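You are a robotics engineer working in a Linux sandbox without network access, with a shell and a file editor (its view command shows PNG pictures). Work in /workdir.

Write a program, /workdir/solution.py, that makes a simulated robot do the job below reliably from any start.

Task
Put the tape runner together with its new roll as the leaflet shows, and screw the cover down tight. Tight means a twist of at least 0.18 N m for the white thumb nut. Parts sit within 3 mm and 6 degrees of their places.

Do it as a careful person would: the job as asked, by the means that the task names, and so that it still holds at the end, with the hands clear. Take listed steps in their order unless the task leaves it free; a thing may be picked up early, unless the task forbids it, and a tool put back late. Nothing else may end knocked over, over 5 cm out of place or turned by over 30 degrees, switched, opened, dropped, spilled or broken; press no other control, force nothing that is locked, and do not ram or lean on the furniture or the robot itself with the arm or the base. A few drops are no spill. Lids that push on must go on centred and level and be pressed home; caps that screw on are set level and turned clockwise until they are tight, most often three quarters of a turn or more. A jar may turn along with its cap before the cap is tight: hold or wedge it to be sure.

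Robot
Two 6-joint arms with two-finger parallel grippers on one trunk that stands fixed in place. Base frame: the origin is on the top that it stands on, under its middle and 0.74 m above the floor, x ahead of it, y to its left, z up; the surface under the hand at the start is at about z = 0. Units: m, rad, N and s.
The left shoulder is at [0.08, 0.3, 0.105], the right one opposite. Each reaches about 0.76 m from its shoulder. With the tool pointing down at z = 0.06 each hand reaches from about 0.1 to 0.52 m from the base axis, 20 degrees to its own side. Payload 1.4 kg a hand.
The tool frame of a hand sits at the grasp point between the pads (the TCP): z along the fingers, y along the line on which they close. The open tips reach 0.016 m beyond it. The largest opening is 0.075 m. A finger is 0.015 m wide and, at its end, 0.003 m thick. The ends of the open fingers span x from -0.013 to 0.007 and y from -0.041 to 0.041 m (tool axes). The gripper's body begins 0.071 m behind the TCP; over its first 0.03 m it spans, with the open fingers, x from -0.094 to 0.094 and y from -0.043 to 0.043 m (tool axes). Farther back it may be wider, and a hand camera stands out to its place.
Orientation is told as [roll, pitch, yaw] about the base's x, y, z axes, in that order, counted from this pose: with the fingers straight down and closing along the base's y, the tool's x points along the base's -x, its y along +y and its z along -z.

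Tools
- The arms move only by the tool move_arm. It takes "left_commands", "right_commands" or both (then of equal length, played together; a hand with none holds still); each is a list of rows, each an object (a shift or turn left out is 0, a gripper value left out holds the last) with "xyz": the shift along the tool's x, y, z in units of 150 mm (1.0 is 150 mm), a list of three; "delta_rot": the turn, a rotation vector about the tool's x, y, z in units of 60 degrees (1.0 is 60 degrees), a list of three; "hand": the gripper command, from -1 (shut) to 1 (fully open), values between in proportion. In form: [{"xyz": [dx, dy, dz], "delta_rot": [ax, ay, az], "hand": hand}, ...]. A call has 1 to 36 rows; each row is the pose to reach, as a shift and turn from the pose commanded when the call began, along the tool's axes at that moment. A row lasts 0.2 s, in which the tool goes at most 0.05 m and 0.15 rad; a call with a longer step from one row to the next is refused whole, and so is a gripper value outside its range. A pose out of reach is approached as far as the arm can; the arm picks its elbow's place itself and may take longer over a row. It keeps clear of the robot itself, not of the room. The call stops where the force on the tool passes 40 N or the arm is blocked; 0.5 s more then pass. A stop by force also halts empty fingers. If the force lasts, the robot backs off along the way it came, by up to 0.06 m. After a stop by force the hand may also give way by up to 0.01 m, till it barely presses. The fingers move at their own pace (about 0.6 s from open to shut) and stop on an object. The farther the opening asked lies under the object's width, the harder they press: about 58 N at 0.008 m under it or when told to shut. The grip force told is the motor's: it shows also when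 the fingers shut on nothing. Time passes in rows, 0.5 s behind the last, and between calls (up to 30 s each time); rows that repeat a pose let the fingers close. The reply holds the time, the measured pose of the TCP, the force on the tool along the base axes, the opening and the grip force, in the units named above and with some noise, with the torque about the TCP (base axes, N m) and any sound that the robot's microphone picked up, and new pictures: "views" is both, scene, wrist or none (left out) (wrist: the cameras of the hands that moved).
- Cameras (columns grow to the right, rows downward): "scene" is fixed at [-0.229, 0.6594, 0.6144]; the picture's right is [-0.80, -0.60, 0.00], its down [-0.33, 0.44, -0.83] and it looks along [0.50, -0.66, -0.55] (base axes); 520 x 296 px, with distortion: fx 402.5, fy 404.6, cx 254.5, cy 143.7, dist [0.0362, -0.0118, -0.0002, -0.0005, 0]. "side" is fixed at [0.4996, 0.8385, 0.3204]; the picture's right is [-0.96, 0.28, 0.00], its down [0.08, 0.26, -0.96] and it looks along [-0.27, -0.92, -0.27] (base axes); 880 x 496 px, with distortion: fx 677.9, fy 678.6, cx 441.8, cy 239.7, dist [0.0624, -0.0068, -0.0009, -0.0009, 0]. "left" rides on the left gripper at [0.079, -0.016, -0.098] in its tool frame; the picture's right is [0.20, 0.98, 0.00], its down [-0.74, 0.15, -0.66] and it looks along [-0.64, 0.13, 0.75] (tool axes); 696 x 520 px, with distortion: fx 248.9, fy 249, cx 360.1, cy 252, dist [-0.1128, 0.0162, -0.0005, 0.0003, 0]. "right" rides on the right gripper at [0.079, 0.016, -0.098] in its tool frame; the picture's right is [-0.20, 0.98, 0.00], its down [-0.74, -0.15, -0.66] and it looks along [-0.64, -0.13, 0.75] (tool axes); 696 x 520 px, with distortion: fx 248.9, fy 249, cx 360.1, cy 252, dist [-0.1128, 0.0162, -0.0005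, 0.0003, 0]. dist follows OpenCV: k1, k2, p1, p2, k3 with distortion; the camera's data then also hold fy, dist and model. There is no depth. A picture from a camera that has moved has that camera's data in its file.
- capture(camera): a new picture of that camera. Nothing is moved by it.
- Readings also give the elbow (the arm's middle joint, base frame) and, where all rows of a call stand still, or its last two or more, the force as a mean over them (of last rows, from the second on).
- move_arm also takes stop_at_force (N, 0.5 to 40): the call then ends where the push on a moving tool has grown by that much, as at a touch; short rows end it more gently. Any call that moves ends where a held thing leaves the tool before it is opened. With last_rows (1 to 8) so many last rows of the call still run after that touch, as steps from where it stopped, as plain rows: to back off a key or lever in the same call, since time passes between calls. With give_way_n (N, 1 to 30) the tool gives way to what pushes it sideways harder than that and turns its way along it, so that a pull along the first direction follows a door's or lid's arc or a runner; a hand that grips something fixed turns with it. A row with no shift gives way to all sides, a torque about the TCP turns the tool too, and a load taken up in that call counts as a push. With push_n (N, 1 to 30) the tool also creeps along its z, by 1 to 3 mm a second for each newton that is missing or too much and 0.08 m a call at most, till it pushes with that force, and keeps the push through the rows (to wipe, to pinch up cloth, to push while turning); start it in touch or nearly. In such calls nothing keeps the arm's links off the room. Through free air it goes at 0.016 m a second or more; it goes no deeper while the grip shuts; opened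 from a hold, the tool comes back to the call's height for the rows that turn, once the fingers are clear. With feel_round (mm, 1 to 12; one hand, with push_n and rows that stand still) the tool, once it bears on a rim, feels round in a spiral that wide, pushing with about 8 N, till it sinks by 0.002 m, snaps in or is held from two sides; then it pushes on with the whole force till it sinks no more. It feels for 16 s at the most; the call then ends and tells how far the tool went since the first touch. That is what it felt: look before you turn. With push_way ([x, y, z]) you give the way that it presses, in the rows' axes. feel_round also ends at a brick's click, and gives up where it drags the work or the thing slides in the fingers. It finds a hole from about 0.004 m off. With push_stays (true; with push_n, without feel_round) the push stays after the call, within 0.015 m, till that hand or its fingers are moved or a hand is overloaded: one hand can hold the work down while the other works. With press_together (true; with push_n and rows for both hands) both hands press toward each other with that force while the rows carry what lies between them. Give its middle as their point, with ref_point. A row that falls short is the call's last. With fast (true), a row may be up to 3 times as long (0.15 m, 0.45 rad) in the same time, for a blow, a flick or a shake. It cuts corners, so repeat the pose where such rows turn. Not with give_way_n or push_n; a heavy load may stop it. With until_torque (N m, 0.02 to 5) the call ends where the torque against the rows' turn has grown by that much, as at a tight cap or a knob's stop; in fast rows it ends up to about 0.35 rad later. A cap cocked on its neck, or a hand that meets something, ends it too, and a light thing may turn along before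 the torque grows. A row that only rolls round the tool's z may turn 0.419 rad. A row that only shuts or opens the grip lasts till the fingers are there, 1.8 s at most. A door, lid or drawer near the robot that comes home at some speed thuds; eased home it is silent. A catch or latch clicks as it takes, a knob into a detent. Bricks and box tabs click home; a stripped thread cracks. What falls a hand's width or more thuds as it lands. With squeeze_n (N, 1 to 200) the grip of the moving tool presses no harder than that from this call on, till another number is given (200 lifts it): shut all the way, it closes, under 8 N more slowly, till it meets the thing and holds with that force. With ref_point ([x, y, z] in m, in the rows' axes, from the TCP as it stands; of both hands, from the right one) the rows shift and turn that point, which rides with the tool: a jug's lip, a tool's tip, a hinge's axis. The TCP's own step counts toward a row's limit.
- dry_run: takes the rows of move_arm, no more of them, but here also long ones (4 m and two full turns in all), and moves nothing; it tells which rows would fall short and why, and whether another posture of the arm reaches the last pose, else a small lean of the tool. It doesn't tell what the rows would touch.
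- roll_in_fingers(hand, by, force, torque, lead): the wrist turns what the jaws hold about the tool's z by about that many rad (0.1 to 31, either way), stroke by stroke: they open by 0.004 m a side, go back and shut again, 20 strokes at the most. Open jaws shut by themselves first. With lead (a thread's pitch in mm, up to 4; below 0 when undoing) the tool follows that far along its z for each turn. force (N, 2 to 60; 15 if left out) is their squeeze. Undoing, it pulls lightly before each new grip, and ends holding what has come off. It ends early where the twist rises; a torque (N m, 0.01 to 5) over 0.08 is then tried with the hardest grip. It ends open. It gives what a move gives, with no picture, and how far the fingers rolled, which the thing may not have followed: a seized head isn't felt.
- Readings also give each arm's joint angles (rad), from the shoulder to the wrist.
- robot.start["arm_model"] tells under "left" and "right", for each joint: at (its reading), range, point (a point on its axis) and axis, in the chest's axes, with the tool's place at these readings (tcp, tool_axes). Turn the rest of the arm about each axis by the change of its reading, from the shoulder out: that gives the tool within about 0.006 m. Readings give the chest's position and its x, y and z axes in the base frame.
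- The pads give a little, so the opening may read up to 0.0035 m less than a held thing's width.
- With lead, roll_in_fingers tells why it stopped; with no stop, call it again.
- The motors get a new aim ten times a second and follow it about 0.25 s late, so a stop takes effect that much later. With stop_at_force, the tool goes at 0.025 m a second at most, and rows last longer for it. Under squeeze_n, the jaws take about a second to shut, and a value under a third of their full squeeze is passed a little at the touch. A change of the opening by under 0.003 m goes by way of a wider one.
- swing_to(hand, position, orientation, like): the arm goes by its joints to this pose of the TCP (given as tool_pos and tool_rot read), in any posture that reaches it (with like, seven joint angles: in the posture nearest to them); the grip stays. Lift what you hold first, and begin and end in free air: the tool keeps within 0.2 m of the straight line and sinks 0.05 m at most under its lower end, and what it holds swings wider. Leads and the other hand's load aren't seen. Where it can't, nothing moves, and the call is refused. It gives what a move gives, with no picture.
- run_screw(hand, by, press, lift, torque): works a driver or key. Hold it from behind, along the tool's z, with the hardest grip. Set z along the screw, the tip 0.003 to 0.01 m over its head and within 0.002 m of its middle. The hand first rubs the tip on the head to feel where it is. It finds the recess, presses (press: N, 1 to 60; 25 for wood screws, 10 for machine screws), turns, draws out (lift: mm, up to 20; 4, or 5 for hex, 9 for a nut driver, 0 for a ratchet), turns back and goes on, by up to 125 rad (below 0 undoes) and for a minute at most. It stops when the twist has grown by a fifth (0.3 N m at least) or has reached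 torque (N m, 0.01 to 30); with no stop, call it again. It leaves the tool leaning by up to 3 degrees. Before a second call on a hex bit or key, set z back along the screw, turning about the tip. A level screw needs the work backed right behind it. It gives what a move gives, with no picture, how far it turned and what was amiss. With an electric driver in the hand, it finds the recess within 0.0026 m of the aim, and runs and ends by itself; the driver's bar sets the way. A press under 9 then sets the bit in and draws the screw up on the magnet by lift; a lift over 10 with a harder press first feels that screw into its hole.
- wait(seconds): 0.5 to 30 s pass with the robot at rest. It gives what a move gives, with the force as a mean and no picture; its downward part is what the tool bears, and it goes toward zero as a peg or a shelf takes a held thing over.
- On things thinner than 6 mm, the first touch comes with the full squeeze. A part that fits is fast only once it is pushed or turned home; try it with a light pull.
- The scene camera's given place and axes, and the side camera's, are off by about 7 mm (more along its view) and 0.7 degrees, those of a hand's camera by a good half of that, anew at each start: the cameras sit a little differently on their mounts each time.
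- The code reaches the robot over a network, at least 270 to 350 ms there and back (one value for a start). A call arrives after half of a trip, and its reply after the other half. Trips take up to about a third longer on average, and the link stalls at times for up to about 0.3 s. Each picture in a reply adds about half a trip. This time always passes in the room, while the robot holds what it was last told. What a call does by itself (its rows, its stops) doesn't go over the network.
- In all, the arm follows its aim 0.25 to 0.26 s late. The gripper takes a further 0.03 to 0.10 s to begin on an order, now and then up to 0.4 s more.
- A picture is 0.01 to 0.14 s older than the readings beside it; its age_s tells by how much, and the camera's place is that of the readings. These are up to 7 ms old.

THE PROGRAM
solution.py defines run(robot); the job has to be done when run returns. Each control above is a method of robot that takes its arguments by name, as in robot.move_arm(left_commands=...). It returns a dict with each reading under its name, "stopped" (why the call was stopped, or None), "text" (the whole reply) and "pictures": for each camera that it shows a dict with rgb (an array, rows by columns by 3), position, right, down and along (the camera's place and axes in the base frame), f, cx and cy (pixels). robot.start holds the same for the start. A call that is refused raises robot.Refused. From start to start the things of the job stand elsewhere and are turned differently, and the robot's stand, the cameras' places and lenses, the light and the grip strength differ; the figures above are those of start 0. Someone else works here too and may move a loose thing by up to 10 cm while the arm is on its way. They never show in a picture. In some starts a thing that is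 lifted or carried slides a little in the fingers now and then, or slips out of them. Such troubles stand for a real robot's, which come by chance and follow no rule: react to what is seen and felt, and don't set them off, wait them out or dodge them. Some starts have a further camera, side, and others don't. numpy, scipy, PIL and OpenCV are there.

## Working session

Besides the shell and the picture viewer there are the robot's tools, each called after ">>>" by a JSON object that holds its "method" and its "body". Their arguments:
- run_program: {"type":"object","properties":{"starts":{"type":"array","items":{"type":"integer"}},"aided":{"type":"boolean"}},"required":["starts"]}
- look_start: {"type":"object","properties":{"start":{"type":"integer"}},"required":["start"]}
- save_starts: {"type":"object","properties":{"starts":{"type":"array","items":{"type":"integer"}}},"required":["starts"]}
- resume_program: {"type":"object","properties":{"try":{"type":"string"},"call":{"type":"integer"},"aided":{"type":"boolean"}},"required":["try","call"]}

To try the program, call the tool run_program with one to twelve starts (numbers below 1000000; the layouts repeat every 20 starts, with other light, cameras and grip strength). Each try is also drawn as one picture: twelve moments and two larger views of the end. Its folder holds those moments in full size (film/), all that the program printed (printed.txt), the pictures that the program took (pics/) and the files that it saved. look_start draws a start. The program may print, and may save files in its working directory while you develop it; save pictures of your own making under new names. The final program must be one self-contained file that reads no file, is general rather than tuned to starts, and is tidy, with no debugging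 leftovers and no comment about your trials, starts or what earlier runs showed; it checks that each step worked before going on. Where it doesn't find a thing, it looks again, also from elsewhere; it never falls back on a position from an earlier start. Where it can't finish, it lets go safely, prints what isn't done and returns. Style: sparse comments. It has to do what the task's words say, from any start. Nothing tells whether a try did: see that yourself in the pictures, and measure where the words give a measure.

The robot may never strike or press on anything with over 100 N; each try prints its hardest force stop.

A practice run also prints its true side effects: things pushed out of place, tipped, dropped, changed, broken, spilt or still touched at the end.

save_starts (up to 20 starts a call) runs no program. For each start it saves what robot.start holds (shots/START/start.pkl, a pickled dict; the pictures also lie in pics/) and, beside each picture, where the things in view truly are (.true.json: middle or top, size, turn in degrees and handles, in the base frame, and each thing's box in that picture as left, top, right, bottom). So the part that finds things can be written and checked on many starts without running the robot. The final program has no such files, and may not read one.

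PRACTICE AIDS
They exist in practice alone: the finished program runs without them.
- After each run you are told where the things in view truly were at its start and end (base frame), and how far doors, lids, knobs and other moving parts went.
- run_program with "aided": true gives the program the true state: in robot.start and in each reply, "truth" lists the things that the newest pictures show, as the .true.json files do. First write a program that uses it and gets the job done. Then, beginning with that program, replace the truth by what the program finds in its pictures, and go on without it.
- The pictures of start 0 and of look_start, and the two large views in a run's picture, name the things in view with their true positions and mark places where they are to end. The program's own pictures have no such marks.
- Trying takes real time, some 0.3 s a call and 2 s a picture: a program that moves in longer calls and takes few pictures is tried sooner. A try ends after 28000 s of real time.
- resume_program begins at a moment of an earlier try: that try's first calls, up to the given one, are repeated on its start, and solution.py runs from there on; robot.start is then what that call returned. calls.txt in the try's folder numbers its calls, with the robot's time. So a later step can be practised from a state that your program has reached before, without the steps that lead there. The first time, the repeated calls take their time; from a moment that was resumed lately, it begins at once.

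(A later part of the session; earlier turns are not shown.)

```bash
cd /workdir; ls; ls src dev; wc -l src/*; cat dev/build.sh
```

```text
__pycache__
dev
pics
runs
shots
solution.py
src
start0
summ.py
dev:
arms.py
base.py
build.sh
cam.py
case.pkl
case2.pkl
clk.py
ed.py
fing.pkl
fitarm.py
fitcase.py
fitcase2.py
fitfing.py
fitparts.py
fitself.py
fitself2.py
jumps.py
kin.py
lib.py
nut.py
ov.sh
rec.py
shelf.py
shelf2.py
t_det.py
t_pick.py
t_plan.py
t_redetect.py
t_route.py
t_step.py
t_survey.py
t_survey2.py
tr.sh
vis.py
x1.py
x2.py
x3.py
x4.py
x5.py
x6.py
x7.py
x8.py

src:
a_geom.py
b_shapes.py
c_view.py
d_filter.py
e_hand.py
f_world.py
g_plan.py
h_skills.py
i_job.py
z_run.py
   232 src/a_geom.py
   243 src/b_shapes.py
   221 src/c_view.py
    94 src/d_filter.py
   212 src/e_hand.py
   309 src/f_world.py
   297 src/g_plan.py
   210 src/h_skills.py
   326 src/i_job.py
    11 src/z_run.py
  2155 total
#!/bin/bash
# build.sh            -> final ; build.sh dev [extra.py] -> with recorder
cd /workdir
if [ -z "$1" ]; then cat src/[a-z]_*.py > solution.py; else shift; cat src/[a-z]_*.py "$@" dev/rec.py > solution.py; fi
python -m py_compile solution.py && wc -l solution.py
```

```bash
cd /workdir; cat src/a_geom.py src/b_shapes.py src/c_view.py
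```

```text
"""Assembles the tape runner as its leaflet shows and screws the cover down.

Outlines of the parts, the board and the fingers are fitted to the hand cameras'
pictures. A Kalman filter joins the fits with the arms' readings, so that it learns
where the hands truly are, and every move is aimed and checked by it.
"""
from functools import partial
from itertools import product
from operator import itemgetter

import cv2
import numpy as np
from scipy.linalg import block_diag
from scipy.spatial import ConvexHull
from scipy.spatial.distance import cdist
from scipy.spatial.transform import Rotation

MM = 0.001
DEG = np.pi / 180
UP = np.array([0.0, 0.0, 1.0])
TOOL_DOWN = np.diag([-1.0, 1.0, -1.0])
norm = np.linalg.norm
first = itemgetter(0)


# ---------------------------------------------------------------- geometry

def rot(vector):
    return cv2.Rodrigues(np.asarray(vector, float))[0]


def rotvec(R):
    return Rotation.from_matrix(R).as_rotvec()


def orthogonal(axes):
    return Rotation.from_matrix(np.transpose(axes)).as_matrix()


def cross(a, b):
    return np.array([a[1] * b[2] - a[2] * b[1], a[2] * b[0] - a[0] * b[2], a[0] * b[1] - a[1] * b[0]])


def frame(R=np.eye(3), p=(0, 0, 0)):
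    T = np.eye(4)
    T[:3, :3], T[:3, 3] = R, p
    return T


def shift(x=0.0, y=0.0, z=0.0):
    return frame(p=(x, y, z))


def inv(T):
    return frame(T[:3, :3].T, -T[:3, :3].T @ T[:3, 3])


def apply(T, X):
    return np.asarray(X) @ T[:3, :3].T + T[:3, 3]


def twist(x):
    return frame(rot(x[3:6]), x[:3])


def untwist(T):
    return np.r_[T[:3, 3], rotvec(T[:3, :3])]


def distance(a, b):
    """How far apart two poses are, with a turn counted at an arm of 70 mm."""
    move = untwist(inv(a) @ b)
    return max(norm(move[:3]), 0.07 * norm(move[3:]))


def carry(T):
    """Turns a small twist of a frame into the twist of what rides on it at T."""
    J = np.zeros((6, 6))
    J[:3, :3] = J[3:, 3:] = T[:3, :3].T
    J[:3, 3:] = T[:3, :3].T @ np.cross(np.eye(3), T[:3, 3]).T
    return J


def spread(length, angle):
    return np.r_[np.broadcast_to(length, 3), np.broadcast_to(angle, 3)]


def doubt(length, angle, T=np.eye(4)):
    """The covariance of a pose T, where the frame it is given in is that unsure."""
    return carry(T) @ np.diag(spread(length, angle) ** 2) @ carry(T).T


def unit(v):
    return np.asarray(v, float) / (norm(v) + 1e-12)


def wrap(angle):
    return (angle + np.pi) % (2 * np.pi) - np.pi


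def heading(v):
    return np.arctan2(v[1], v[0])


def angle_about(axis, a, b):
    return np.arctan2(cross(a, b) @ axis, a @ b - (a @ axis) * (b @ axis))


def between(a, b):
    """The shortest rotation that takes direction a to direction b."""
    axis = cross(a, b)
    angle = np.arctan2(norm(axis), np.dot(a, b))
    if norm(axis) < 1e-9:
        axis = cross(a, np.eye(3)[np.argmin(np.abs(a))])
    return rot(unit(axis) * angle)


def tilt(T):
    return np.arccos(np.clip(T[2, 2], -1, 1))


def tool_axes(yaw, pitch=0.0):
    """Fingers down; a negative pitch swings them forward, away from the camera."""
    return rot(UP * yaw) @ rot([0, pitch, 0]) @ TOOL_DOWN


def outside(X, low, high):
    """How far points lie outside a box."""
    return norm(X - np.clip(X, low, high), axis=-1)


def ramp(x, low, high):
    return np.clip((x - low) / (high - low), 0, 1)


class Solid:
    """A convex body, given by its corners in mm."""

    def __init__(self, corners):
        self.corners = np.asarray(corners, float)[ConvexHull(corners).vertices] * MM
        hull = ConvexHull(self.corners)
        self.planes, self.faces = np.unique(hull.equations.round(7), axis=0), hull.simplices
        self.middle = self.corners.mean(0)
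        self.radius = norm(self.corners - self.middle, axis=1).max()

    def surface(self, spacing):
        """Points all over the body, about so many mm apart."""
        points = [self.corners]
        for face in self.corners[self.faces]:
            n = int(norm(face - np.roll(face, 1, 0), axis=1).max() / (spacing * MM)) + 1
            points.append(np.array([(i, j, n - i - j) for i in range(n + 1) for j in range(n + 1 - i)]) @ face / n)
        points = np.vstack(points)
        return points[np.unique(np.round(points / (spacing * MM)), axis=0, return_index=True)[1]]

    def depth(self, X):
        """How far points lie outside the body (negative: inside)."""
        return (X @ self.planes[:, :3].T + self.planes[:, 3]).max(-1)

    def pierced(self, eye, X, grow):
        """Whether the rays from eye to X meet the body before X, and at all."""
        start = self.planes[:, :3] @ eye + self.planes[:, 3] - grow
        rate = (X - eye) @ self.planes[:, :3].T + 1e-15
        t = -start / rate
        enter = np.where(rate < 0, t, -np.inf).max(1)
        leave = np.where(rate > 0, t, np.inf).min(1)
        met = (enter < leave) & (leave > 0)
        return met & (enter < 1), met


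def prism(outline, *levels):
    return np.vstack([np.c_[outline, np.full(len(outline), z)] for z in levels])


def box(xs, ys, zs):
    return np.array([(x, y, z) for x in xs for y in ys for z in zs], float)


def ring(radius, centre=(0, 0), sides=40):
    a = np.arange(sides) * 2 * np.pi / sides
    return centre + radius * np.c_[np.cos(a), np.sin(a)]


def cylinder(radius, *levels):
    return prism(ring(radius), *levels)


class Kinematics:
    """A waist, three parallel joints, and two wrist joints whose axes meet."""

    def __init__(self, model, chest):
        self.joints = [i for i, axis in enumerate(model["axis"]) if norm(axis) > 0.5]
        self.home = np.array(model["at"])[self.joints]
        self.low, self.high = np.array(model["range"])[self.joints].T
        self.points = apply(chest, np.array(model["point"])[self.joints])
        self.axes = np.array([chest[:3, :3] @ unit(model["axis"][i]) for i in self.joints])
        self.tool = chest @ frame(orthogonal(model["tool_axes"]), model["tcp"])
        self.waist = self.points[0]
        self.wrist = self.points[4] + self.axes[4] * (self.axes[4] @ (self.points[5] - self.points[4]))

    def forward(self, q):
        """The tool's pose, its Jacobian in the tool's frame and the joints' places."""
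        R, t = np.eye(3), np.zeros(3)
        axes, points = np.empty((6, 3)), np.empty((6, 3))
        for i in range(6):
            axes[i], points[i] = R @ self.axes[i], R @ self.points[i] + t
            R = R @ rot(self.axes[i] * (q[i] - self.home[i]))
            t = points[i] - R @ self.points[i]
        T = frame(R, t) @ self.tool
        return T, np.hstack([np.cross(axes, T[:3, 3] - points) @ T[:3, :3], axes @ T[:3, :3]]).T, points

    def inverse(self, goal):
        """Joint angles for a pose, and their least distance (rad) from a limit."""
        axes, points, hinge = self.axes, self.points, self.axes[1]
        G = goal @ inv(self.tool)
        wrist, turns = apply(G, self.wrist) - self.waist, np.zeros(6)
        turns[0] = angle_about(axes[0], self.wrist - self.waist, wrist)
        back = rot(-axes[0] * turns[0])
        R, wrist = back @ G[:3, :3], back @ wrist + self.waist
        lean = np.arcsin(np.clip([R @ axes[5] @ hinge, axes[5] @ hinge], -1, 1))
        turns[4] = (lean[0] - lean[1]) * np.sign(cross(axes[4], axes[5]) @ hinge)
        swing = rot(axes[4] * turns[4])
        pitch = angle_about(hinge, swing @ axes[5], R @ axes[5])
        turns[5] = angle_about(axes[5], axes[4], (rot(hinge * pitch) @ swing).T @ R @ axes[4])
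        reach = wrist - rot(hinge * pitch) @ (self.wrist - points[3]) - points[1]
        upper, fore = points[2] - points[1], points[3] - points[2]
        cosine = (reach @ reach - upper @ upper - fore @ fore) / (2 * norm(upper) * norm(fore))
        turns[2] = np.arccos(np.clip(cosine, -1, 1)) - angle_about(hinge, upper, fore)
        turns[1] = angle_about(hinge, upper + rot(hinge * turns[2]) @ fore, reach)
        turns[3] = pitch - turns[1] - turns[2]
        middle = (self.low + self.high) / 2
        q = middle + wrap(self.home + turns - middle)
        return q, min((q - self.low).min(), (self.high - q).min(), 0.99 - cosine)


# ---------------------------------------------------------------- colours
# A tint tells how much a colour is a thing's own, from 0 to 1. An edge rule
# tells how well the colours inside and outside an edge fit that edge.

def ratios(colour):
    log = np.log(colour + 8)
    return log[..., 0] - log[..., 1], log[..., 2] - log[..., 1]


def purple(colour):
    red, blue = ratios(colour)
    return ramp(blue, 0.08, 0.28) * ramp(red, -0.04, 0.06) * ramp(red - blue, 0.35, 0.15)


def blue(colour):
    red, blue = ratios(colour)
    return ramp(blue - red, 0.15, 0.45) * ramp(red, 0.0, -0.08) * ramp(blue, 0.0, 0.12)


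def yellow(colour):
    red, blue = ratios(colour)
    return ramp(blue, -0.35, -1.0) * ramp(red, 0.65, 0.45) * ramp(red, -0.2, -0.05)


def red(colour):
    red, blue = ratios(colour)
    return ramp(red, 0.35, 0.7) * ramp(red + blue, 0.0, 0.3)


def green(colour):
    red, blue = ratios(colour)
    return ramp(red, -0.08, -0.3) * ramp(blue, 0.0, -0.12)


def wood(colour):
    red, blue = ratios(colour)
    return ramp(red - blue, 0.12, 0.3) * ramp(blue, -0.75, -0.55) * ramp(blue, 0.0, -0.08)


def brown(colour):
    red, blue = ratios(colour)
    return ramp(red - blue, 0.35, 0.6) * ramp(red, 0.12, 0.25) * ramp(blue, -0.12, -0.25)


def pale(colour):
    red, blue = ratios(colour)
    return ramp(np.abs(red - blue), 0.3, 0.15) * ramp(np.abs(blue), 0.25, 0.12)


def black(colour):
    return ramp(colour.max(-1), 110, 70) * pale(colour + 30)


def brightness(colour):
    return np.log(colour.mean(-1) + 8)


def pierced_white(image):
    """Dark spots with a pale ring all round them."""
    circle = cv2.circle(np.zeros((7, 7), np.uint8), (3, 3), 3, 1)
    light = brightness(image).astype(np.float32)
    paleness = cv2.blur(pale(image).astype(np.float32), (7, 7))
    return paleness * ramp(cv2.erode(light, circle) - light, 0.0, 0.35)


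def leaving(tint):
    return lambda inner, outer: ramp(tint(inner) - tint(outer), 0.2, 0.6)


def entering(tint):
    return lambda inner, outer: ramp(tint(outer) - tint(inner), 0.2, 0.6)


def darker(inner, outer):
    return ramp(brightness(outer) - brightness(inner), 0.06, 0.25)


def core_edge(inner, outer):
    return darker(inner, outer) * ramp(np.abs(ratios(outer) - np.array(ratios(inner))).max(0), 0.02, 0.1)


def dark_edge(inner, outer):
    return ramp(brightness(outer) - brightness(inner), 0.2, 0.5) * ramp(inner.max(-1), 150, 110)


def yellow_edge(inner, outer):
    (red, blue), beyond = ratios(inner), ratios(outer)[1]
    glaring = ramp(blue, -0.32, -0.45) * ramp(beyond - blue, 0.08, 0.25) * ramp(np.abs(red), 0.3, 0.2)
    return np.maximum(leaving(yellow)(inner, outer), 0.6 * glaring)


def green_edge(inner, outer):
    shaded = dark_edge(inner, outer) * ramp(inner[..., 1] - inner[..., 0], -4, 8)
    return np.maximum(leaving(green)(inner, outer), 0.6 * shaded)


def finger_edge(inner, outer):
    return 1.0 * (inner.max(-1) < 110) * (outer.max(-1) > 1.6 * inner.max(-1))


def white_edge(inner, outer):
    return pale(inner) * ramp(norm(inner - outer, axis=-1), 8, 20) * ramp(inner.max(-1), 50, 70)


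def steel_edge(inner, outer):
    return 1.0 * (purple(inner) <= purple(outer) + 0.1)


def any_edge(inner, outer):
    return ramp(norm(inner - outer, axis=-1), 8, 20)


# ---------------------------------------------------------------- shapes (mm)

class Edge:
    """The outline of a convex set of corners.

    outer is its rule against the background and inner its rule against the thing
    itself. Edges of telling 1 or 2 have to be found, those of 0 only help.
    A flat one with facing 1 or -1 shows only from above or below. A chamfered
    one shifts with the light by its slop.
    """

    def __init__(self, corners, outer=None, inner=None, telling=1, facing=0, above=-1000, slop=0):
        self.corners = np.asarray(corners, float) * MM
        self.outer, self.inner, self.telling = outer, inner, telling
        self.facing, self.above, self.slop = facing, above * MM, slop * MM

    def sample(self, view, T):
        return silhouette(view, T, self.corners)


class Rim(Edge):
    """The edges of a flat polygon that may reach past the camera."""

    def sample(self, view, T):
        ends = np.roll(self.corners, -1, 0)
        points = [np.linspace(a, b, int(norm(b - a) / 0.004), False)
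                  for a, b in zip(self.corners, ends)]
        tangents = [np.tile(unit(p[0] - p[1]), (len(p), 1)) for p in points]
        return np.vstack(points), np.vstack(tangents)


class Shape:
    """A thing's build, z up from its foot. It is sought by its mark, a part of it with that tint."""

    def __init__(self, solids, edges, mark, tint, grip=(0, 0, 0), width=0, noise=0.3, reversible=False):
        self.solids = [Solid(corners) for corners in solids]
        self.edges, self.noise, self.reversible = edges, noise, reversible
        self.mark, self.tint, self.groups = mark * MM, tint, max(edge.telling for edge in edges)
        self.grip, self.width = np.array(grip) * MM, width * MM
        self.corners = np.vstack([solid.corners for solid in self.solids])
        self.middle = (self.corners.min(0) + self.corners.max(0)) / 2
        self.radius = norm((self.corners - self.middle)[:, :2], axis=1).max()
        self.flip = frame(rot([np.pi, 0, 0]), 2 * self.middle)
        self.round = norm(self.middle[:2]) < MM and self.radius < 0.1
        self.cloud = np.vstack([solid.surface(max(4, self.radius / MM / 12)) for solid in self.solids])


def wheel(radius, hub, tint, rule, disc=4, height=25, bore=3.6):
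    plate, boss = cylinder(radius, 0, disc), cylinder(hub, disc, height)
    return Shape([plate, boss],
                 [Edge(cylinder(radius, disc), rule, rule, facing=1),
                  Edge(boss, rule),
                  Edge(cylinder(radius, 0), dark_edge, telling=0),
                  Edge(boss, inner=any_edge, telling=0, above=disc + 3),
                  Edge(cylinder(hub, height), inner=any_edge, telling=0, facing=1),
                  Edge(cylinder(bore, height), inner=darker, telling=2, facing=1, slop=0.6),
                  Edge(cylinder(bore, 0), inner=darker, telling=2, facing=-1, slop=0.6)],
                 cylinder(radius, disc + 3), tint, (0, 0, 17), 2 * hub)


def tube(radius, bore, height, tint, rule, grip):
    body = cylinder(radius, 0, height)
    edges = [Edge(body, rule)]
    for level, facing in ((height, 1), (0, -1)):
        edges += [Edge(cylinder(radius, level), inner=any_edge, telling=0, facing=facing),
                  Edge(cylinder(bore, level), inner=darker, telling=0, facing=facing, slop=0.6)]
    return Shape([body], edges, cylinder(radius + 2, height / 2), tint,
                 (0, 0, grip), 2 * radius, reversible=True)


def tape_roll(radius=27, core=14.4, height=15):
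    body = cylinder(radius, 0, height)
    edges = [Edge(body, white_edge)]
    for level, facing in ((height, 1), (0, -1)):
        edges += [Edge(cylinder(core, level), inner=core_edge, telling=2, facing=facing),
                  Edge(cylinder(radius, level), inner=any_edge, telling=0, facing=facing)]
    return Shape([body], edges, cylinder(core, height), brown, (0, 0, 10), 2 * radius, reversible=True)


def thumb_nut(radius=13.8, collar=7.7, step=4, bore=3.4, height=14):
    head, foot = cylinder(radius, step, height), cylinder(collar, 0, step)
    return Shape([head, foot],
                 [Edge(head, white_edge, slop=0.1),
                  Edge(cylinder(bore, height), inner=darker, telling=2, facing=1),
                  Edge(cylinder(bore, 0), inner=darker, telling=2, facing=-1),
                  Edge(cylinder(radius, height), inner=any_edge, telling=0, facing=1),
                  Edge(foot, white_edge, any_edge, telling=0)],
                 cylinder(bore, height), pierced_white, (0, 0, 10.5), 2 * radius)


def teardrop(radius, *nose):
    a = np.radians(np.linspace(77, 283, 15))
    half = np.array(nose, float)
    return np.vstack([radius * np.c_[np.cos(a), np.sin(a)], half * [1, -1], half[::-1]])


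PINS = {"post": (0, 0, 48.5), "drive": (50.5, 0, 26.4),
        "guide": (90.1, -5.05, 26.4), "nose": (125.1, 0, 26.4)}
PLATE = 3.9
OUTLINE = teardrop(43.9, (119.4, 17.4), (128, 11), (130.8, 0))


def runner_case():
    plate, rim = prism(OUTLINE, 0, PLATE), prism(teardrop(40.7, (118, 14.4)), PLATE, 9)
    pins = [np.vstack([prism(ring(3, (x, y), 16), PLATE, top - 1.25), prism(ring(1.75, (x, y), 16), top)])
            for x, y, top in PINS.values()]
    return Shape([plate, rim] + pins,
                 [Edge(plate, leaving(purple)), Edge(rim, leaving(purple))]
                 + [Edge(pin, steel_edge, steel_edge, telling=2, above=12) for pin in pins],
                 prism(OUTLINE, 0, 6), purple, (50.5, 0, 19), 6)


def runner_cover(top=31, front=119.4, side=17.4, bar0=40, bar1=90, bar=7, bar_top=45, hole=3.7, soft=3.0):
    walls = prism(teardrop(43.9, (front, side)), 0, top)
    lid = prism(OUTLINE, top - 3, top)
    ball = [soft * unit(v) for v in box(*[(-1, 0, 1)] * 3)]
    core = box((bar0 + soft, bar1 - soft), (soft - bar, bar - soft), (top + soft, bar_top - soft))
    handle = (core[:, None] + ball).reshape(-1, 3)
    return Shape([walls, lid, handle],
                 [Edge(walls, leaving(purple)), Edge(lid, leaving(purple)),
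                  Edge(handle, white_edge, entering(purple), telling=2, slop=0.2),
                  Edge(cylinder(hole, top), inner=darker, telling=0, facing=1)],
                 prism(OUTLINE, 0, top), purple, ((bar0 + bar1) / 2, 0, top + 9), 2 * bar)


def project_board():
    outline = [(145, 300), (-145, 300), (-145, -300), (145, -300)]
    return Shape([prism(outline, 0, 8)], [Rim(prism(outline, level), leaving(wood)) for level in (0, 8)],
                 prism(outline, 8), wood, noise=0.6)


# ---------------------------------------------------------------- pictures

class View:
    """A hand camera's picture, white-balanced on the gripper's grey body."""

    def __init__(self, picture):
        rgb = picture["rgb"]
        self.focal = np.array([picture["f"], picture.get("fy", picture["f"])])
        self.centre = np.array([picture["cx"], picture["cy"]])
        self.distortion = np.array(picture.get("dist", np.zeros(5)), float)
        self.size = np.array(rgb.shape[1::-1])
        self.told = frame(orthogonal([picture[k] for k in ("right", "down", "along")]), picture["position"])
        column = int(self.centre[0])
        grey = rgb[-45:-5, column - 25:column + 25].mean((0, 1)) + 1
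        # A colour cast shows less in what is bright.
        strength = (420.0 - rgb) / (420 - grey.mean())
        self.image = (rgb * (grey.mean() / grey) ** strength).astype(np.float32)

    def pixels(self, X):
        xy = X[..., :2] / np.maximum(X[..., 2:], 0.005)
        x, y = xy[..., 0], xy[..., 1]
        r2 = x * x + y * y
        k1, k2, p1, p2 = self.distortion[:4]
        skew = np.stack([2 * p1 * x * y + p2 * (r2 + 2 * x * x),
                         2 * p2 * x * y + p1 * (r2 + 2 * y * y)], -1)
        return (xy * (1 + k1 * r2 + k2 * r2 * r2)[..., None] + skew) * self.focal + self.centre

    def rays(self, uv):
        X = np.concatenate([(uv - self.centre) / self.focal, np.ones(uv.shape[:-1] + (1,))], -1)
        for _ in range(15):
            X[..., :2] += (uv - self.pixels(X)) / self.focal
        return X

    def shows(self, X, margin=4):
        uv = self.pixels(X)
        return (X[..., 2] > 0.02) & ((uv > margin) & (uv < self.size - 1 - margin)).all(-1)

    def colours(self, uv):
        uv = uv.astype(np.float32)
        return cv2.remap(self.image, uv[..., 0], uv[..., 1], cv2.INTER_LINEAR,
                         borderMode=cv2.BORDER_REPLICATE)

    def find_edges(self, uv, normal, reach, rule):
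        """Offset along each normal to the best edge that fits the rule, and its weight."""
        t = np.arange(-round(2 * reach) - 4, round(2 * reach) + 5) / 2
        line = uv[:, None] + t[:, None] * normal[:, None]
        along = (normal[:, ::-1] * [1, -1])[:, None]
        colour = sum(self.colours(line + k * along) for k in (-1, 0, 1)) / 3
        slope = norm(colour[:, 2:] - colour[:, :-2], axis=2)
        before, here, after, t = slope[:, 2:-4], slope[:, 3:-3], slope[:, 4:-2], t[4:-4]
        peak = (here >= before) & (here > after) & (here > 3)
        score = peak * rule(colour[:, :-8], colour[:, 8:]) * here / (here + 40)
        best = (score * np.exp(-0.5 * (t / reach) ** 2)).argmax(1)
        rows = np.arange(len(best))
        found = score[rows, best] > 0
        a, b, c = before[rows, best], here[rows, best], after[rows, best]
        return t[best] + found * 0.25 * (a - c) / np.minimum(a - 2 * b + c, -1e-6), found * b / (b + 12)

    def best_shift(self, traces, reach):
        """The shift in the picture at which an outline meets most edges."""
        steps = np.arange(-reach, reach + 0.1, 1.0 if reach < 12 else 1.5)
        shifts = np.stack(np.meshgrid(steps, steps), -1).reshape(-1, 2)
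        total = np.zeros(len(shifts))
        for trace in traces:
            uv, normal = trace.uv[::2, None] + shifts, trace.normal[::2, None]
            inner, outer = self.colours(uv - 1.6 * normal), self.colours(uv + 1.6 * normal)
            contrast = norm(inner - outer, axis=2)
            total += (trace.rule(inner, outer) * contrast / (contrast + 25)).sum(0)
        return shifts[np.argmax(total * (1 - 0.1 * (norm(shifts, axis=1) / reach) ** 2))]


class Trace:
    """Points on an edge of a model, where the picture should show them."""

    def __init__(self, view, T, points, tangents, rule, telling=1, slop=0.0):
        self.points, self.rule, self.telling = points, rule, telling
        self.slop = slop * view.focal[0] / norm(apply(T, points[0]))
        self.uv = view.pixels(apply(T, points))
        along = view.pixels(apply(T, points + 1e-5 * tangents)) - self.uv
        self.normal = along[:, ::-1] * [1, -1] / (norm(along, axis=1)[:, None] + 1e-15)


def silhouette(view, T, corners):
    seen = apply(T, corners)
    if (seen[:, 2] < 0.02).any():
        seen = seen[seen[:, 2] >= 0.02]
        corners = apply(inv(T), seen)
    if len(corners) < 3:
        return np.empty((0, 3)), np.empty((0, 3))
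    flat = seen[:, :2] / seen[:, 2:] * view.focal
    begin = cv2.convexHull(flat.astype(np.float32), returnPoints=False)[:, 0]
    end = np.roll(begin, -1)
    length = norm(flat[end] - flat[begin], axis=1) + 1e-9
    run = np.r_[0, np.cumsum(length)]
    count = int(np.clip(run[-1] / 2, 16, 300))
    s = (np.arange(count) + 0.5) * run[-1] / count
    k = np.searchsorted(run, s) - 1
    edge = corners[end[k]] - corners[begin[k]]
    return (corners[begin[k]] + edge * ((s - run[k]) / length[k])[:, None],
            edge / (norm(edge, axis=1)[:, None] + 1e-12))


def hidden(X, blockers, or_before=False):
    """Which points (camera frame) lie behind any of the (pose, solid, margin) blockers, or before one."""
    hid = np.zeros(len(X), bool)
    way = X / norm(X, axis=1)[:, None]
    X = X - 3 * MM * way
    for T, solid, margin in blockers:
        near = ~hid & (norm(np.cross(way, apply(T, solid.middle)), axis=1) < solid.radius + margin)
        if near.any():
            back = inv(T)
            hid[near] = solid.pierced(back[:3, 3], apply(back, X[near]), margin)[int(or_before)]
    return hid


def trace_shape(view, T, shape, blockers, alike=()):
    """The shape's edges in sight, and the share of its telling edges that they make up.

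    Its outline does not show against the solids that are alike in colour.
    """
    eye = inv(T)[:3, 3]
    traces, possible, in_sight = [], 0, 0
    for edge in shape.edges:
        if edge.facing and edge.facing * unit(eye - edge.corners.mean(0))[2] < 0.2:
            continue
        points, tangents = edge.sample(view, T)
        if not len(points):
            continue
        X, backed = apply(T, points), np.zeros(len(points), bool)
        shown = (points[:, 2] >= edge.above) & ~hidden(X, alike if edge.telling == 1 else (), True)
        for solid in shape.solids:
            before, met = solid.pierced(eye, points, -0.15 * MM)
            shown &= ~before
            backed |= met
        clear = view.shows(X)
        clear[clear] = ~hidden(X[clear], blockers)
        for rule, where in ((edge.outer, ~backed), (edge.inner, backed)):
            if rule is None:
                continue
            use = shown & where & clear
            if edge.telling == 1:
                possible += (shown & where).sum()
                in_sight += use.sum()
            if use.any():
                traces.append(Trace(view, T, points[use], tangents[use], rule, edge.telling, edge.slop))
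    return traces, in_sight / max(possible, 1)


class Fit:
    """Fits a pose in the camera's frame to a picture's edges, held by a prior.

    The seventh unknown is how far all edges seem grown by blur, in pixels.
    """

    def __init__(self, view, T, covariance, tracer, noise=0.3):
        self.view, self.T, self.start, self.noise = view, T, T, noise
        self.quality = self.score = self.count = self.groups = self.surprise = self.grown = 0.0
        self.prior = np.linalg.inv(covariance)
        traces, self.share = tracer(T)
        traces = [t for t in traces if t.telling]
        if sum(len(t.uv) for t in traces) < 12:
            return
        uv, J = self.slopes(*(np.vstack([getattr(t, k) for t in traces]) for k in ("points", "normal")))
        reach = min(3 * np.sqrt(np.percentile((J @ covariance * J).sum(1), 90)), 30)
        size = np.ptp(uv, axis=0).max()
        if reach > size / 6:
            move = view.best_shift(traces, reach)
            self.solve([(t, t.normal @ move, np.ones(len(t.uv))) for t in traces], 1.5)
            reach = size / 6
        while reach > 3.5:
            self.refine(tracer, reach)
            reach *= 0.6
        for reach in (3, 2, 1.5):
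            self.refine(tracer, reach)

    def slopes(self, points, normal):
        X = apply(self.T, points)
        uv = self.view.pixels(X)
        slope = ((self.view.pixels(X + np.eye(3)[:, None] * 1e-6) - uv) * normal).sum(2).T * 1e6
        slope = slope @ self.T[:3, :3]
        return uv, np.c_[slope, np.cross(points, slope)]

    def refine(self, tracer, reach):
        traces, self.share = tracer(self.T)
        traces = [t for t in traces if t.telling or reach <= 6]
        self.quality = self.score = self.count = 0
        if any(t.telling for t in traces):
            self.solve([(t, *self.view.find_edges(t.uv, t.normal, reach + t.slop, t.rule)) for t in traces],
                       reach / 4)

    def solve(self, found, scale):
        points = np.vstack([t.points for t, _, _ in found])
        normal = np.vstack([t.normal for t, _, _ in found])
        target = np.vstack([t.uv + offset[:, None] * t.normal for t, offset, _ in found])
        weight = np.concatenate([w for _, _, w in found])
        telling = np.concatenate([np.full(len(w), t.telling) for t, _, w in found])
        slop = np.concatenate([np.full(len(w), 1 + t.slop / self.noise) for t, _, w in found])
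        # Neighbouring points err alike, so a long outline counts as fewer of them.
        sigma = self.noise * max(2.0, np.sqrt(len(points) / 30)) * max(1, scale * 2)
        for _ in range(3):
            uv, J = self.slopes(points, normal)
            J = np.c_[J, np.ones(len(J))] / slop[:, None]
            error = (((uv - target) * normal).sum(1) + self.grown) / slop
            W = weight ** 2 / (1 + (error / scale) ** 2) / sigma ** 2
            info, pull = J.T @ (J * W[:, None]), -J.T @ (W * error)
            info[6, 6] += 0.15 ** -2
            pull[6] -= self.grown * 0.15 ** -2
            total, offset = info.copy(), untwist(inv(self.start) @ self.T)
            total[:6, :6] += self.prior
            step = np.linalg.solve(total, pull - np.r_[self.prior @ offset, 0])
            self.T, self.grown = self.T @ twist(step), self.grown + step[6]
        self.info = info[:6, :6] - np.outer(info[:6, 6], info[6, :6]) / info[6, 6]
        self.pull = pull[:6] - info[:6, 6] * pull[6] / info[6, 6] + self.info @ offset
        self.surprise = offset @ self.prior @ offset
        self.count, self.groups = (telling > 0).sum(), sum((telling == k).sum() > 7 for k in (1, 2))
        met = (weight > 0) / (1 + (error / (2.7 * self.noise)) ** 4)
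        shares = [(met[telling == k].sum() + 2) / ((telling == k).sum() + 2) for k in (1, 2)]
        self.quality = min(shares[0], 1.4 * shares[1])
        self.score = np.mean(np.sqrt(weight) / (1 + (error / (1.5 * self.noise)) ** 2))
```

```bash
cd /workdir; cat src/d_filter.py src/e_hand.py
```

```text
# ---------------------------------------------------------------- estimation

class Filter:
    """One Kalman filter over the arms' errors and the things' poses."""

    def __init__(self):
        self.covariance, self.members = np.zeros((0, 0)), []

    def enrol(self, member, sigma):
        member.slots = len(self.covariance) + np.arange(len(sigma))
        self.covariance = block_diag(self.covariance, np.diag(sigma ** 2))
        self.members.append(member)

    def select(self, slots):
        return np.eye(len(self.covariance))[slots]

    def rewrite(self, slots, J, sigma=0.0):
        """Makes the unknowns in these slots J times all unknowns, plus noise."""
        self.covariance[slots] = J @ self.covariance
        self.covariance[:, slots] = self.covariance @ J.T
        self.covariance[slots, slots] += sigma ** 2

    def project(self, J):
        return J @ self.covariance @ J.T

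    def fuse(self, J, info, pull, floor=0.0):
        """Takes in evidence on J times the unknowns, given in information form."""
        gain = self.covariance @ J.T @ np.linalg.inv(np.eye(len(J)) + info @ (self.project(J) + floor))
        self.covariance -= gain @ info @ J @ self.covariance
        self.covariance = (self.covariance + self.covariance.T) / 2
        for member in self.members:
            member.nudge(gain[member.slots] @ pull)

    def assume(self, J, error, sigma, limit=np.inf):
        """Takes in that J times the unknowns equals error, unless that is too unlikely."""
        if error @ np.linalg.solve(self.project(J) + np.diag(sigma ** 2), error) > limit:
            return False
        self.fuse(J, np.diag(sigma ** -2.0), error / sigma ** 2)
        return True


class Thing:
    """A rigid thing that lies in the room, sits on the case or rides in a hand."""

    def __init__(self, name, shape, filter_):
        self.name, self.shape, self.filter = name, shape, filter_
        self.parent, self.local, self.laid_at, self.glimpses = None, np.eye(4), [], []
        self.known = self.resting = self.stale = self.missed = False
        filter_.enrol(self, np.ones(6))

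    @property
    def pose(self):
        return self.local if self.parent is None else self.parent.pose @ self.local

    @property
    def middle(self):
        return apply(self.pose, self.shape.middle)

    def jacobian(self):
        J = self.filter.select(self.slots)
        return J if self.parent is None else J + carry(self.local) @ self.parent.jacobian()

    def nudge(self, step):
        self.local = self.local @ twist(step)

    def loosen(self, covariance):
        self.filter.covariance[np.ix_(self.slots, self.slots)] += covariance
        self.resting &= np.trace(covariance[3:5, 3:5]) < 1e-4

    def put(self, parent, local, sigma):
        self.parent, self.local, self.known, self.resting, self.missed = parent, local, True, False, False
        self.filter.rewrite(self.slots, 0 * self.filter.select(self.slots), sigma)

    def attach(self, parent):
        T, J = self.pose, self.jacobian()
        if parent is not None:
            T = inv(parent.pose) @ T
            J = J - carry(T) @ parent.jacobian()
        self.parent, self.local, self.resting = parent, T, False
        self.filter.rewrite(self.slots, J)

    def flip(self):
        """Takes the other end of a reversible thing for its foot."""
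        self.local = self.local @ self.shape.flip
        self.filter.rewrite(self.slots, carry(self.shape.flip) @ self.filter.select(self.slots))

    def rides(self, other):
        return self.parent is other or isinstance(self.parent, Thing) and self.parent.rides(other)

    def solids(self):
        T = self.pose
        return [(T, solid) for solid in self.shape.solids]


# ---------------------------------------------------------------- hands

OPEN = 0.075
PARK = (0.22, 0.34, 15, 0)
PINCH = np.array([-2.5, 0, 10]) * MM
# What the camera sees of each finger's outline: x, distance from the pad's plane, z.
FINGER_LINES = {
    -1: [(-39.9, 24.88, -61.65), (5.21, 25.22, -61.45), (5.18, 25.27, -53.65), (5.27, 7.65, -11.59),
         (4.95, 2.8, 16.67), (4.66, 0.01, 15.88), (-10.7, -0.29, 9.73)],
    1: [(-52.1, 2.17, -35.91), (-7.44, -0.23, 14.35), (4.24, 0.31, 16.52), (5.41, 2.64, 15.98),
        (5.69, 7.24, -11.54), (5.13, 23.24, -48.34), (3.74, 24.77, -65.98)]}
FINGER = [Solid(np.vstack([box((-7.5,), (0, 2.8), (14.5,)), box((5,), (0, 2.8), (16.5,)),
                           box((-30, 5.5), (0, 7.6), (-11.5,))])),
          Solid(np.vstack([box((-30, 5.5), (0, 7.6), (-11.5,)), box((-65, 6), (0, 26), (-50, -64))]))]
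FINGER_CLOUD = np.vstack([FINGER[0].surface(3), FINGER[1].surface(8)])
BODY = [Solid(box((-97, 14), (-47, 47), (-60, -112))), Solid(prism(ring(38, (-43, 0), 12), -112, -260))]
CAMERA = Solid(box((58, 100), (-40, 40), (-76, -118)))
BODY_CLOUD = np.vstack([solid.surface(18) for solid in BODY + [CAMERA]])
# The wall shelves and the walls, as boxes in the board's frame.
ROOM = np.array([[(0.092, 0.338, 0.32), (1, 1, 1)], [(0.092, -1, 0.32), (1, -0.338, 1)],
                 [(-1, -1, 0), (1, -0.635, 1)], [(0.33, -1, 0), (1, 1, 1)]])
# The gripper as balls (x, y, z, radius) and the arm's foot as a box, as the robot keeps them apart.
BALLS = np.array([(88, 19, -146, 27), (78, 22, -100, 16), (-43, 0, -140, 35), (-43, 0, -55, 47)] + [
    (x, side * y, z, radius) for side in (-1, 1)
    for x, y, z, radius in ((-3, 34, -66, 23), (0, 28, -36, 19), (4, 22, 1, 14))]) * MM
FOOT = np.array([11, 81, 58]) * MM
PLAY = np.array([0.18, 0.1, 0.1, 0.15, 0.2, 0.2]) * DEG


class Setback(Exception):
    """A step went wrong in a way that calls for a new look and a new plan."""


def jaw_command(opening):
    return float(np.clip(2 * opening / OPEN - 1, -1, 1))


def hand_cloud(opening):
    finger = FINGER_CLOUD + [0, opening / 2, 0]
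    return np.vstack([finger, finger * [1, -1, 1], BODY_CLOUD])


def straight(start, end, step=0.012):
    move = untwist(inv(start) @ end)
    count = int(max(norm(move[:3]) / step, norm(move[3:]) / 0.1)) + 1
    return [start @ twist(move * (i + 1) / count) for i in range(count)]


class Hand:
    """An arm with its gripper. Its pose is the true one, as far as the filter knows it."""

    def __init__(self, robot, side, board):
        self.robot, self.side, self.board, self.filter = robot, side, board, board.filter
        self.mirror = 1 if side == "left" else -1
        start = robot.start
        chest = frame(orthogonal(start["chest axes"]), start["chest position"])
        self.arm = Kinematics(start["arm_model"][side], chest)
        self.offsets, self.play, self.base = np.zeros(6), np.zeros(6), np.eye(4)
        self.filter.enrol(self, np.r_[np.full(6, 1.7 * DEG), PLAY, spread(6 * MM, 0.3 * DEG)])
        self.q, self.load, self.mount, self.lens = self.arm.home, None, None, None
        self.read(start)
        self.aim, self.trail, self.balked = self.reading, [self.pose], []
        self.parked = self.balls(self.joints(self.lookout(*PARK))[0])

    def read(self, reply):
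        self.reply = reply
        self.stopped = reply.get("stopped") or "out of reach" * ("hand out of reach" in reply.get("text", ""))
        self.opening = reply[self.side + "_grip_width"]
        self.force, self.torque = (np.array(reply[self.side + key]) for key in ("_wrist_force", "_torque"))
        R = Rotation.from_euler("xyz", reply[self.side + "_tool_rot"]).as_matrix() @ TOOL_DOWN
        self.reading = frame(R, reply[self.side + "_tool_pos"])
        q = self.arm.inverse(self.reading)[0]
        travel, self.q = np.abs(q - self.q), q
        self.filter.covariance[self.slots[:6], self.slots[:6]] += travel * (0.1 * DEG) ** 2
        self.shake(np.exp(-(travel / 0.007) ** 2))

    def shake(self, kept):
        """The joints' play keeps only this share of what it was."""
        slots = self.slots[6:12]
        self.filter.rewrite(slots, kept[:, None] * self.filter.select(slots), PLAY * np.sqrt(1 - kept ** 2))
        self.play = self.play * kept
        self.nudge(np.zeros(18))

    def nudge(self, step):
        self.offsets, self.play = self.offsets + step[:6], self.play + step[6:12]
        self.base = self.base @ twist(step[12:])
        self.reached, self.rates, self.places = self.arm.forward(self.q + self.offsets + self.play)
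        self.pose = self.base @ self.reached

    def jacobian(self):
        return np.hstack([self.rates, self.rates, carry(self.reached)]) @ self.filter.select(self.slots)

    def joints(self, T):
        """The readings at which the tool would be at T, and how far they are from a limit."""
        q, slack = self.arm.inverse(inv(self.base) @ T)
        q = q - self.offsets - self.play
        return q, min(slack, (q - self.arm.low).min(), (self.arm.high - q).min())

    def balls(self, q):
        """The arm as balls: 10 from the shoulder to the elbow, 7 on to the wrist, then the gripper."""
        T, _, places = self.arm.forward(q)
        X = np.vstack([np.linspace(places[1], places[2], 10), np.linspace(places[2], places[3], 7)[1:],
                       places[4], apply(T, BALLS[:, :3] * [1, -self.mirror, 1])])
        return X, np.r_[np.full(10, 0.039), np.full(7, 0.045), BALLS[:, 3]]

    def overhead(self, q):
        """How far the forearm is from the shelves and the walls."""
        X = apply(inv(self.board.pose) @ self.base, self.balls(q + self.offsets)[0][10:17])
        return outside(X[:, None], ROOM[:, 0], ROOM[:, 1]).min() - 0.045

    def headroom(self, q):
        """How far the arm is from the room, from itself and from the parked other arm."""
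        X, radii = self.balls(q)
        own = cdist(X[17:], X[:8]) - radii[17:, None] - radii[:8]
        foot = outside(X[17:] - self.arm.waist * [1, 1, 0], -FOOT, FOOT) - radii[17:] - 0.02
        other = cdist(X, self.parked[0] * [1, -1, 1]) - radii[:, None] - self.parked[1] - 0.03
        return min(self.overhead(q), own.min(), foot.min(), other.min())

    def lookout(self, x, y, yaw, pitch):
        return frame(tool_axes(yaw * DEG * self.mirror, pitch * DEG), (x, y * self.mirror, 0.14))

    def reaches(self, T):
        q, slack = self.joints(T)
        return slack > 0.035 and self.headroom(q) > 0

    def arc(self, start, end):
        """The way from pose to pose on which all joints turn evenly."""
        begin, last = (self.joints(T)[0] + self.offsets + self.play for T in (start, end))
        way = [self.base @ self.arm.forward(q)[0] for q in np.linspace(begin, last, 9)]
        steps = [untwist(inv(a) @ b) for a, b in zip(way, way[1:])]
        count = int(8 * max(max(norm(s[:3]) / 0.028, norm(s[3:]) / 0.125) for s in steps)) + 1
        return [self.base @ self.arm.forward(q)[0] for q in np.linspace(begin, last, count + 1)[1:]]

    def follow(self, poses, opening=None, rest=1, pressing=False, **options):
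        """Moves through the poses, one a row. Returns whether nothing stopped it.

        Unless it is pressing on something, it makes up for part of the joints' sag.
        """
        joints = [self.joints(T)[0] for T in poses]
        if self.board.known and min(map(self.overhead, joints)) < min(self.overhead(self.q), 0) - 8 * MM:
            self.balked.append(poses[-1])
            raise Setback(f"the {self.side} arm would come too near a shelf")
        self.trail, aims = [self.pose] + poses, [self.arm.forward(q)[0] for q in joints]
        aims += aims[-1:] * rest
        self.aim = self.aim @ twist(0.25 * (not pressing) * untwist(inv(self.aim) @ self.reading))
        while aims:
            part, aims = aims[:36], aims[36:]
            steps = [untwist(inv(self.aim) @ T) for T in part]
            rows = [{"xyz": (s[:3] / 0.15).tolist(), "delta_rot": (s[3:] / (60 * DEG)).tolist()} for s in steps]
            if opening is not None:
                rows[0]["hand"] = jaw_command(opening)
            self.read(self.robot.move_arm(**{self.side + "_commands": rows}, **options))
            self.aim = self.reading if self.stopped else part[-1]
            if self.stopped:
                return False
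        return True

    def slide(self, goal, step=0.012, **options):
        return self.follow(straight(self.pose, goal, step), **options)

    def back_off(self):
        """Goes back a little along the way on which it was stopped, and shuns that way's end from now on."""
        self.balked.append(self.trail[-1])
        reached = np.argmin([distance(self.pose, T) for T in self.trail])
        self.slide(self.trail[max(reached - 2, 0)], 0.006)

    def settle(self, goal, within=0.7 * MM, tries=3):
        for _ in range(tries):
            error = untwist(inv(self.pose) @ goal)
            if norm(error[:3]) < within and norm(error[3:]) < within / 0.07:
                break
            if not self.slide(goal):
                return False
        return True

    def grip(self, opening, **options):
        rows = [{"hand": jaw_command(opening)}] * 2
        self.read(self.robot.move_arm(**{self.side + "_commands": rows}, **options))

    def raised(self, T, height):
        """The pose T brought up to that height, leaning outward where the arm needs it."""
        if T[2, 3] >= height:
            return T
        outward = unit((T[:3, 3] - self.arm.waist) * [1, 1, 0])
        for lean in np.arange(0, 50, 4) * DEG:
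            up = frame(rot(cross(outward, UP) * lean) @ T[:3, :3], np.r_[T[:2, 3], height])
            if self.reaches(up):
                return up
        return None

    def solids(self, T=None):
        T, half = self.pose if T is None else T, self.opening / 2
        fingers = [T @ shift(y=half), T @ shift(y=-half) @ np.diag([1.0, -1, 1, 1])]
        return [(F, solid) for F in fingers for solid in FINGER] + [(T, solid) for solid in BODY]

    def calibrate(self, view):
        """Finds where the camera sits on the gripper from the fingers' outlines."""
        points, tangents = [], []
        for side, line in FINGER_LINES.items():
            line = (np.array(line) * MM + [0, self.opening / 2, 0]) * [1, side * self.mirror, 1]
            for a, b in zip(line, line[1:]):
                share = np.linspace(0, 1, int(norm(b - a) / (2.5 * MM)) + 4)[1:-1, None]
                points.append(a + share * (b - a))
                tangents.append(np.tile(unit(b - a) * self.mirror, (len(share), 1)))
        points, tangents = np.vstack(points), np.vstack(tangents)
        T = inv(view.told) @ self.reading
        fit = Fit(view, T, doubt(4 * MM, 0.005, T),
                  lambda T: ([Trace(view, T, points, tangents, finger_edge)], 1))
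        self.mount, self.lens = inv(fit.T), view
        return fit.quality
```

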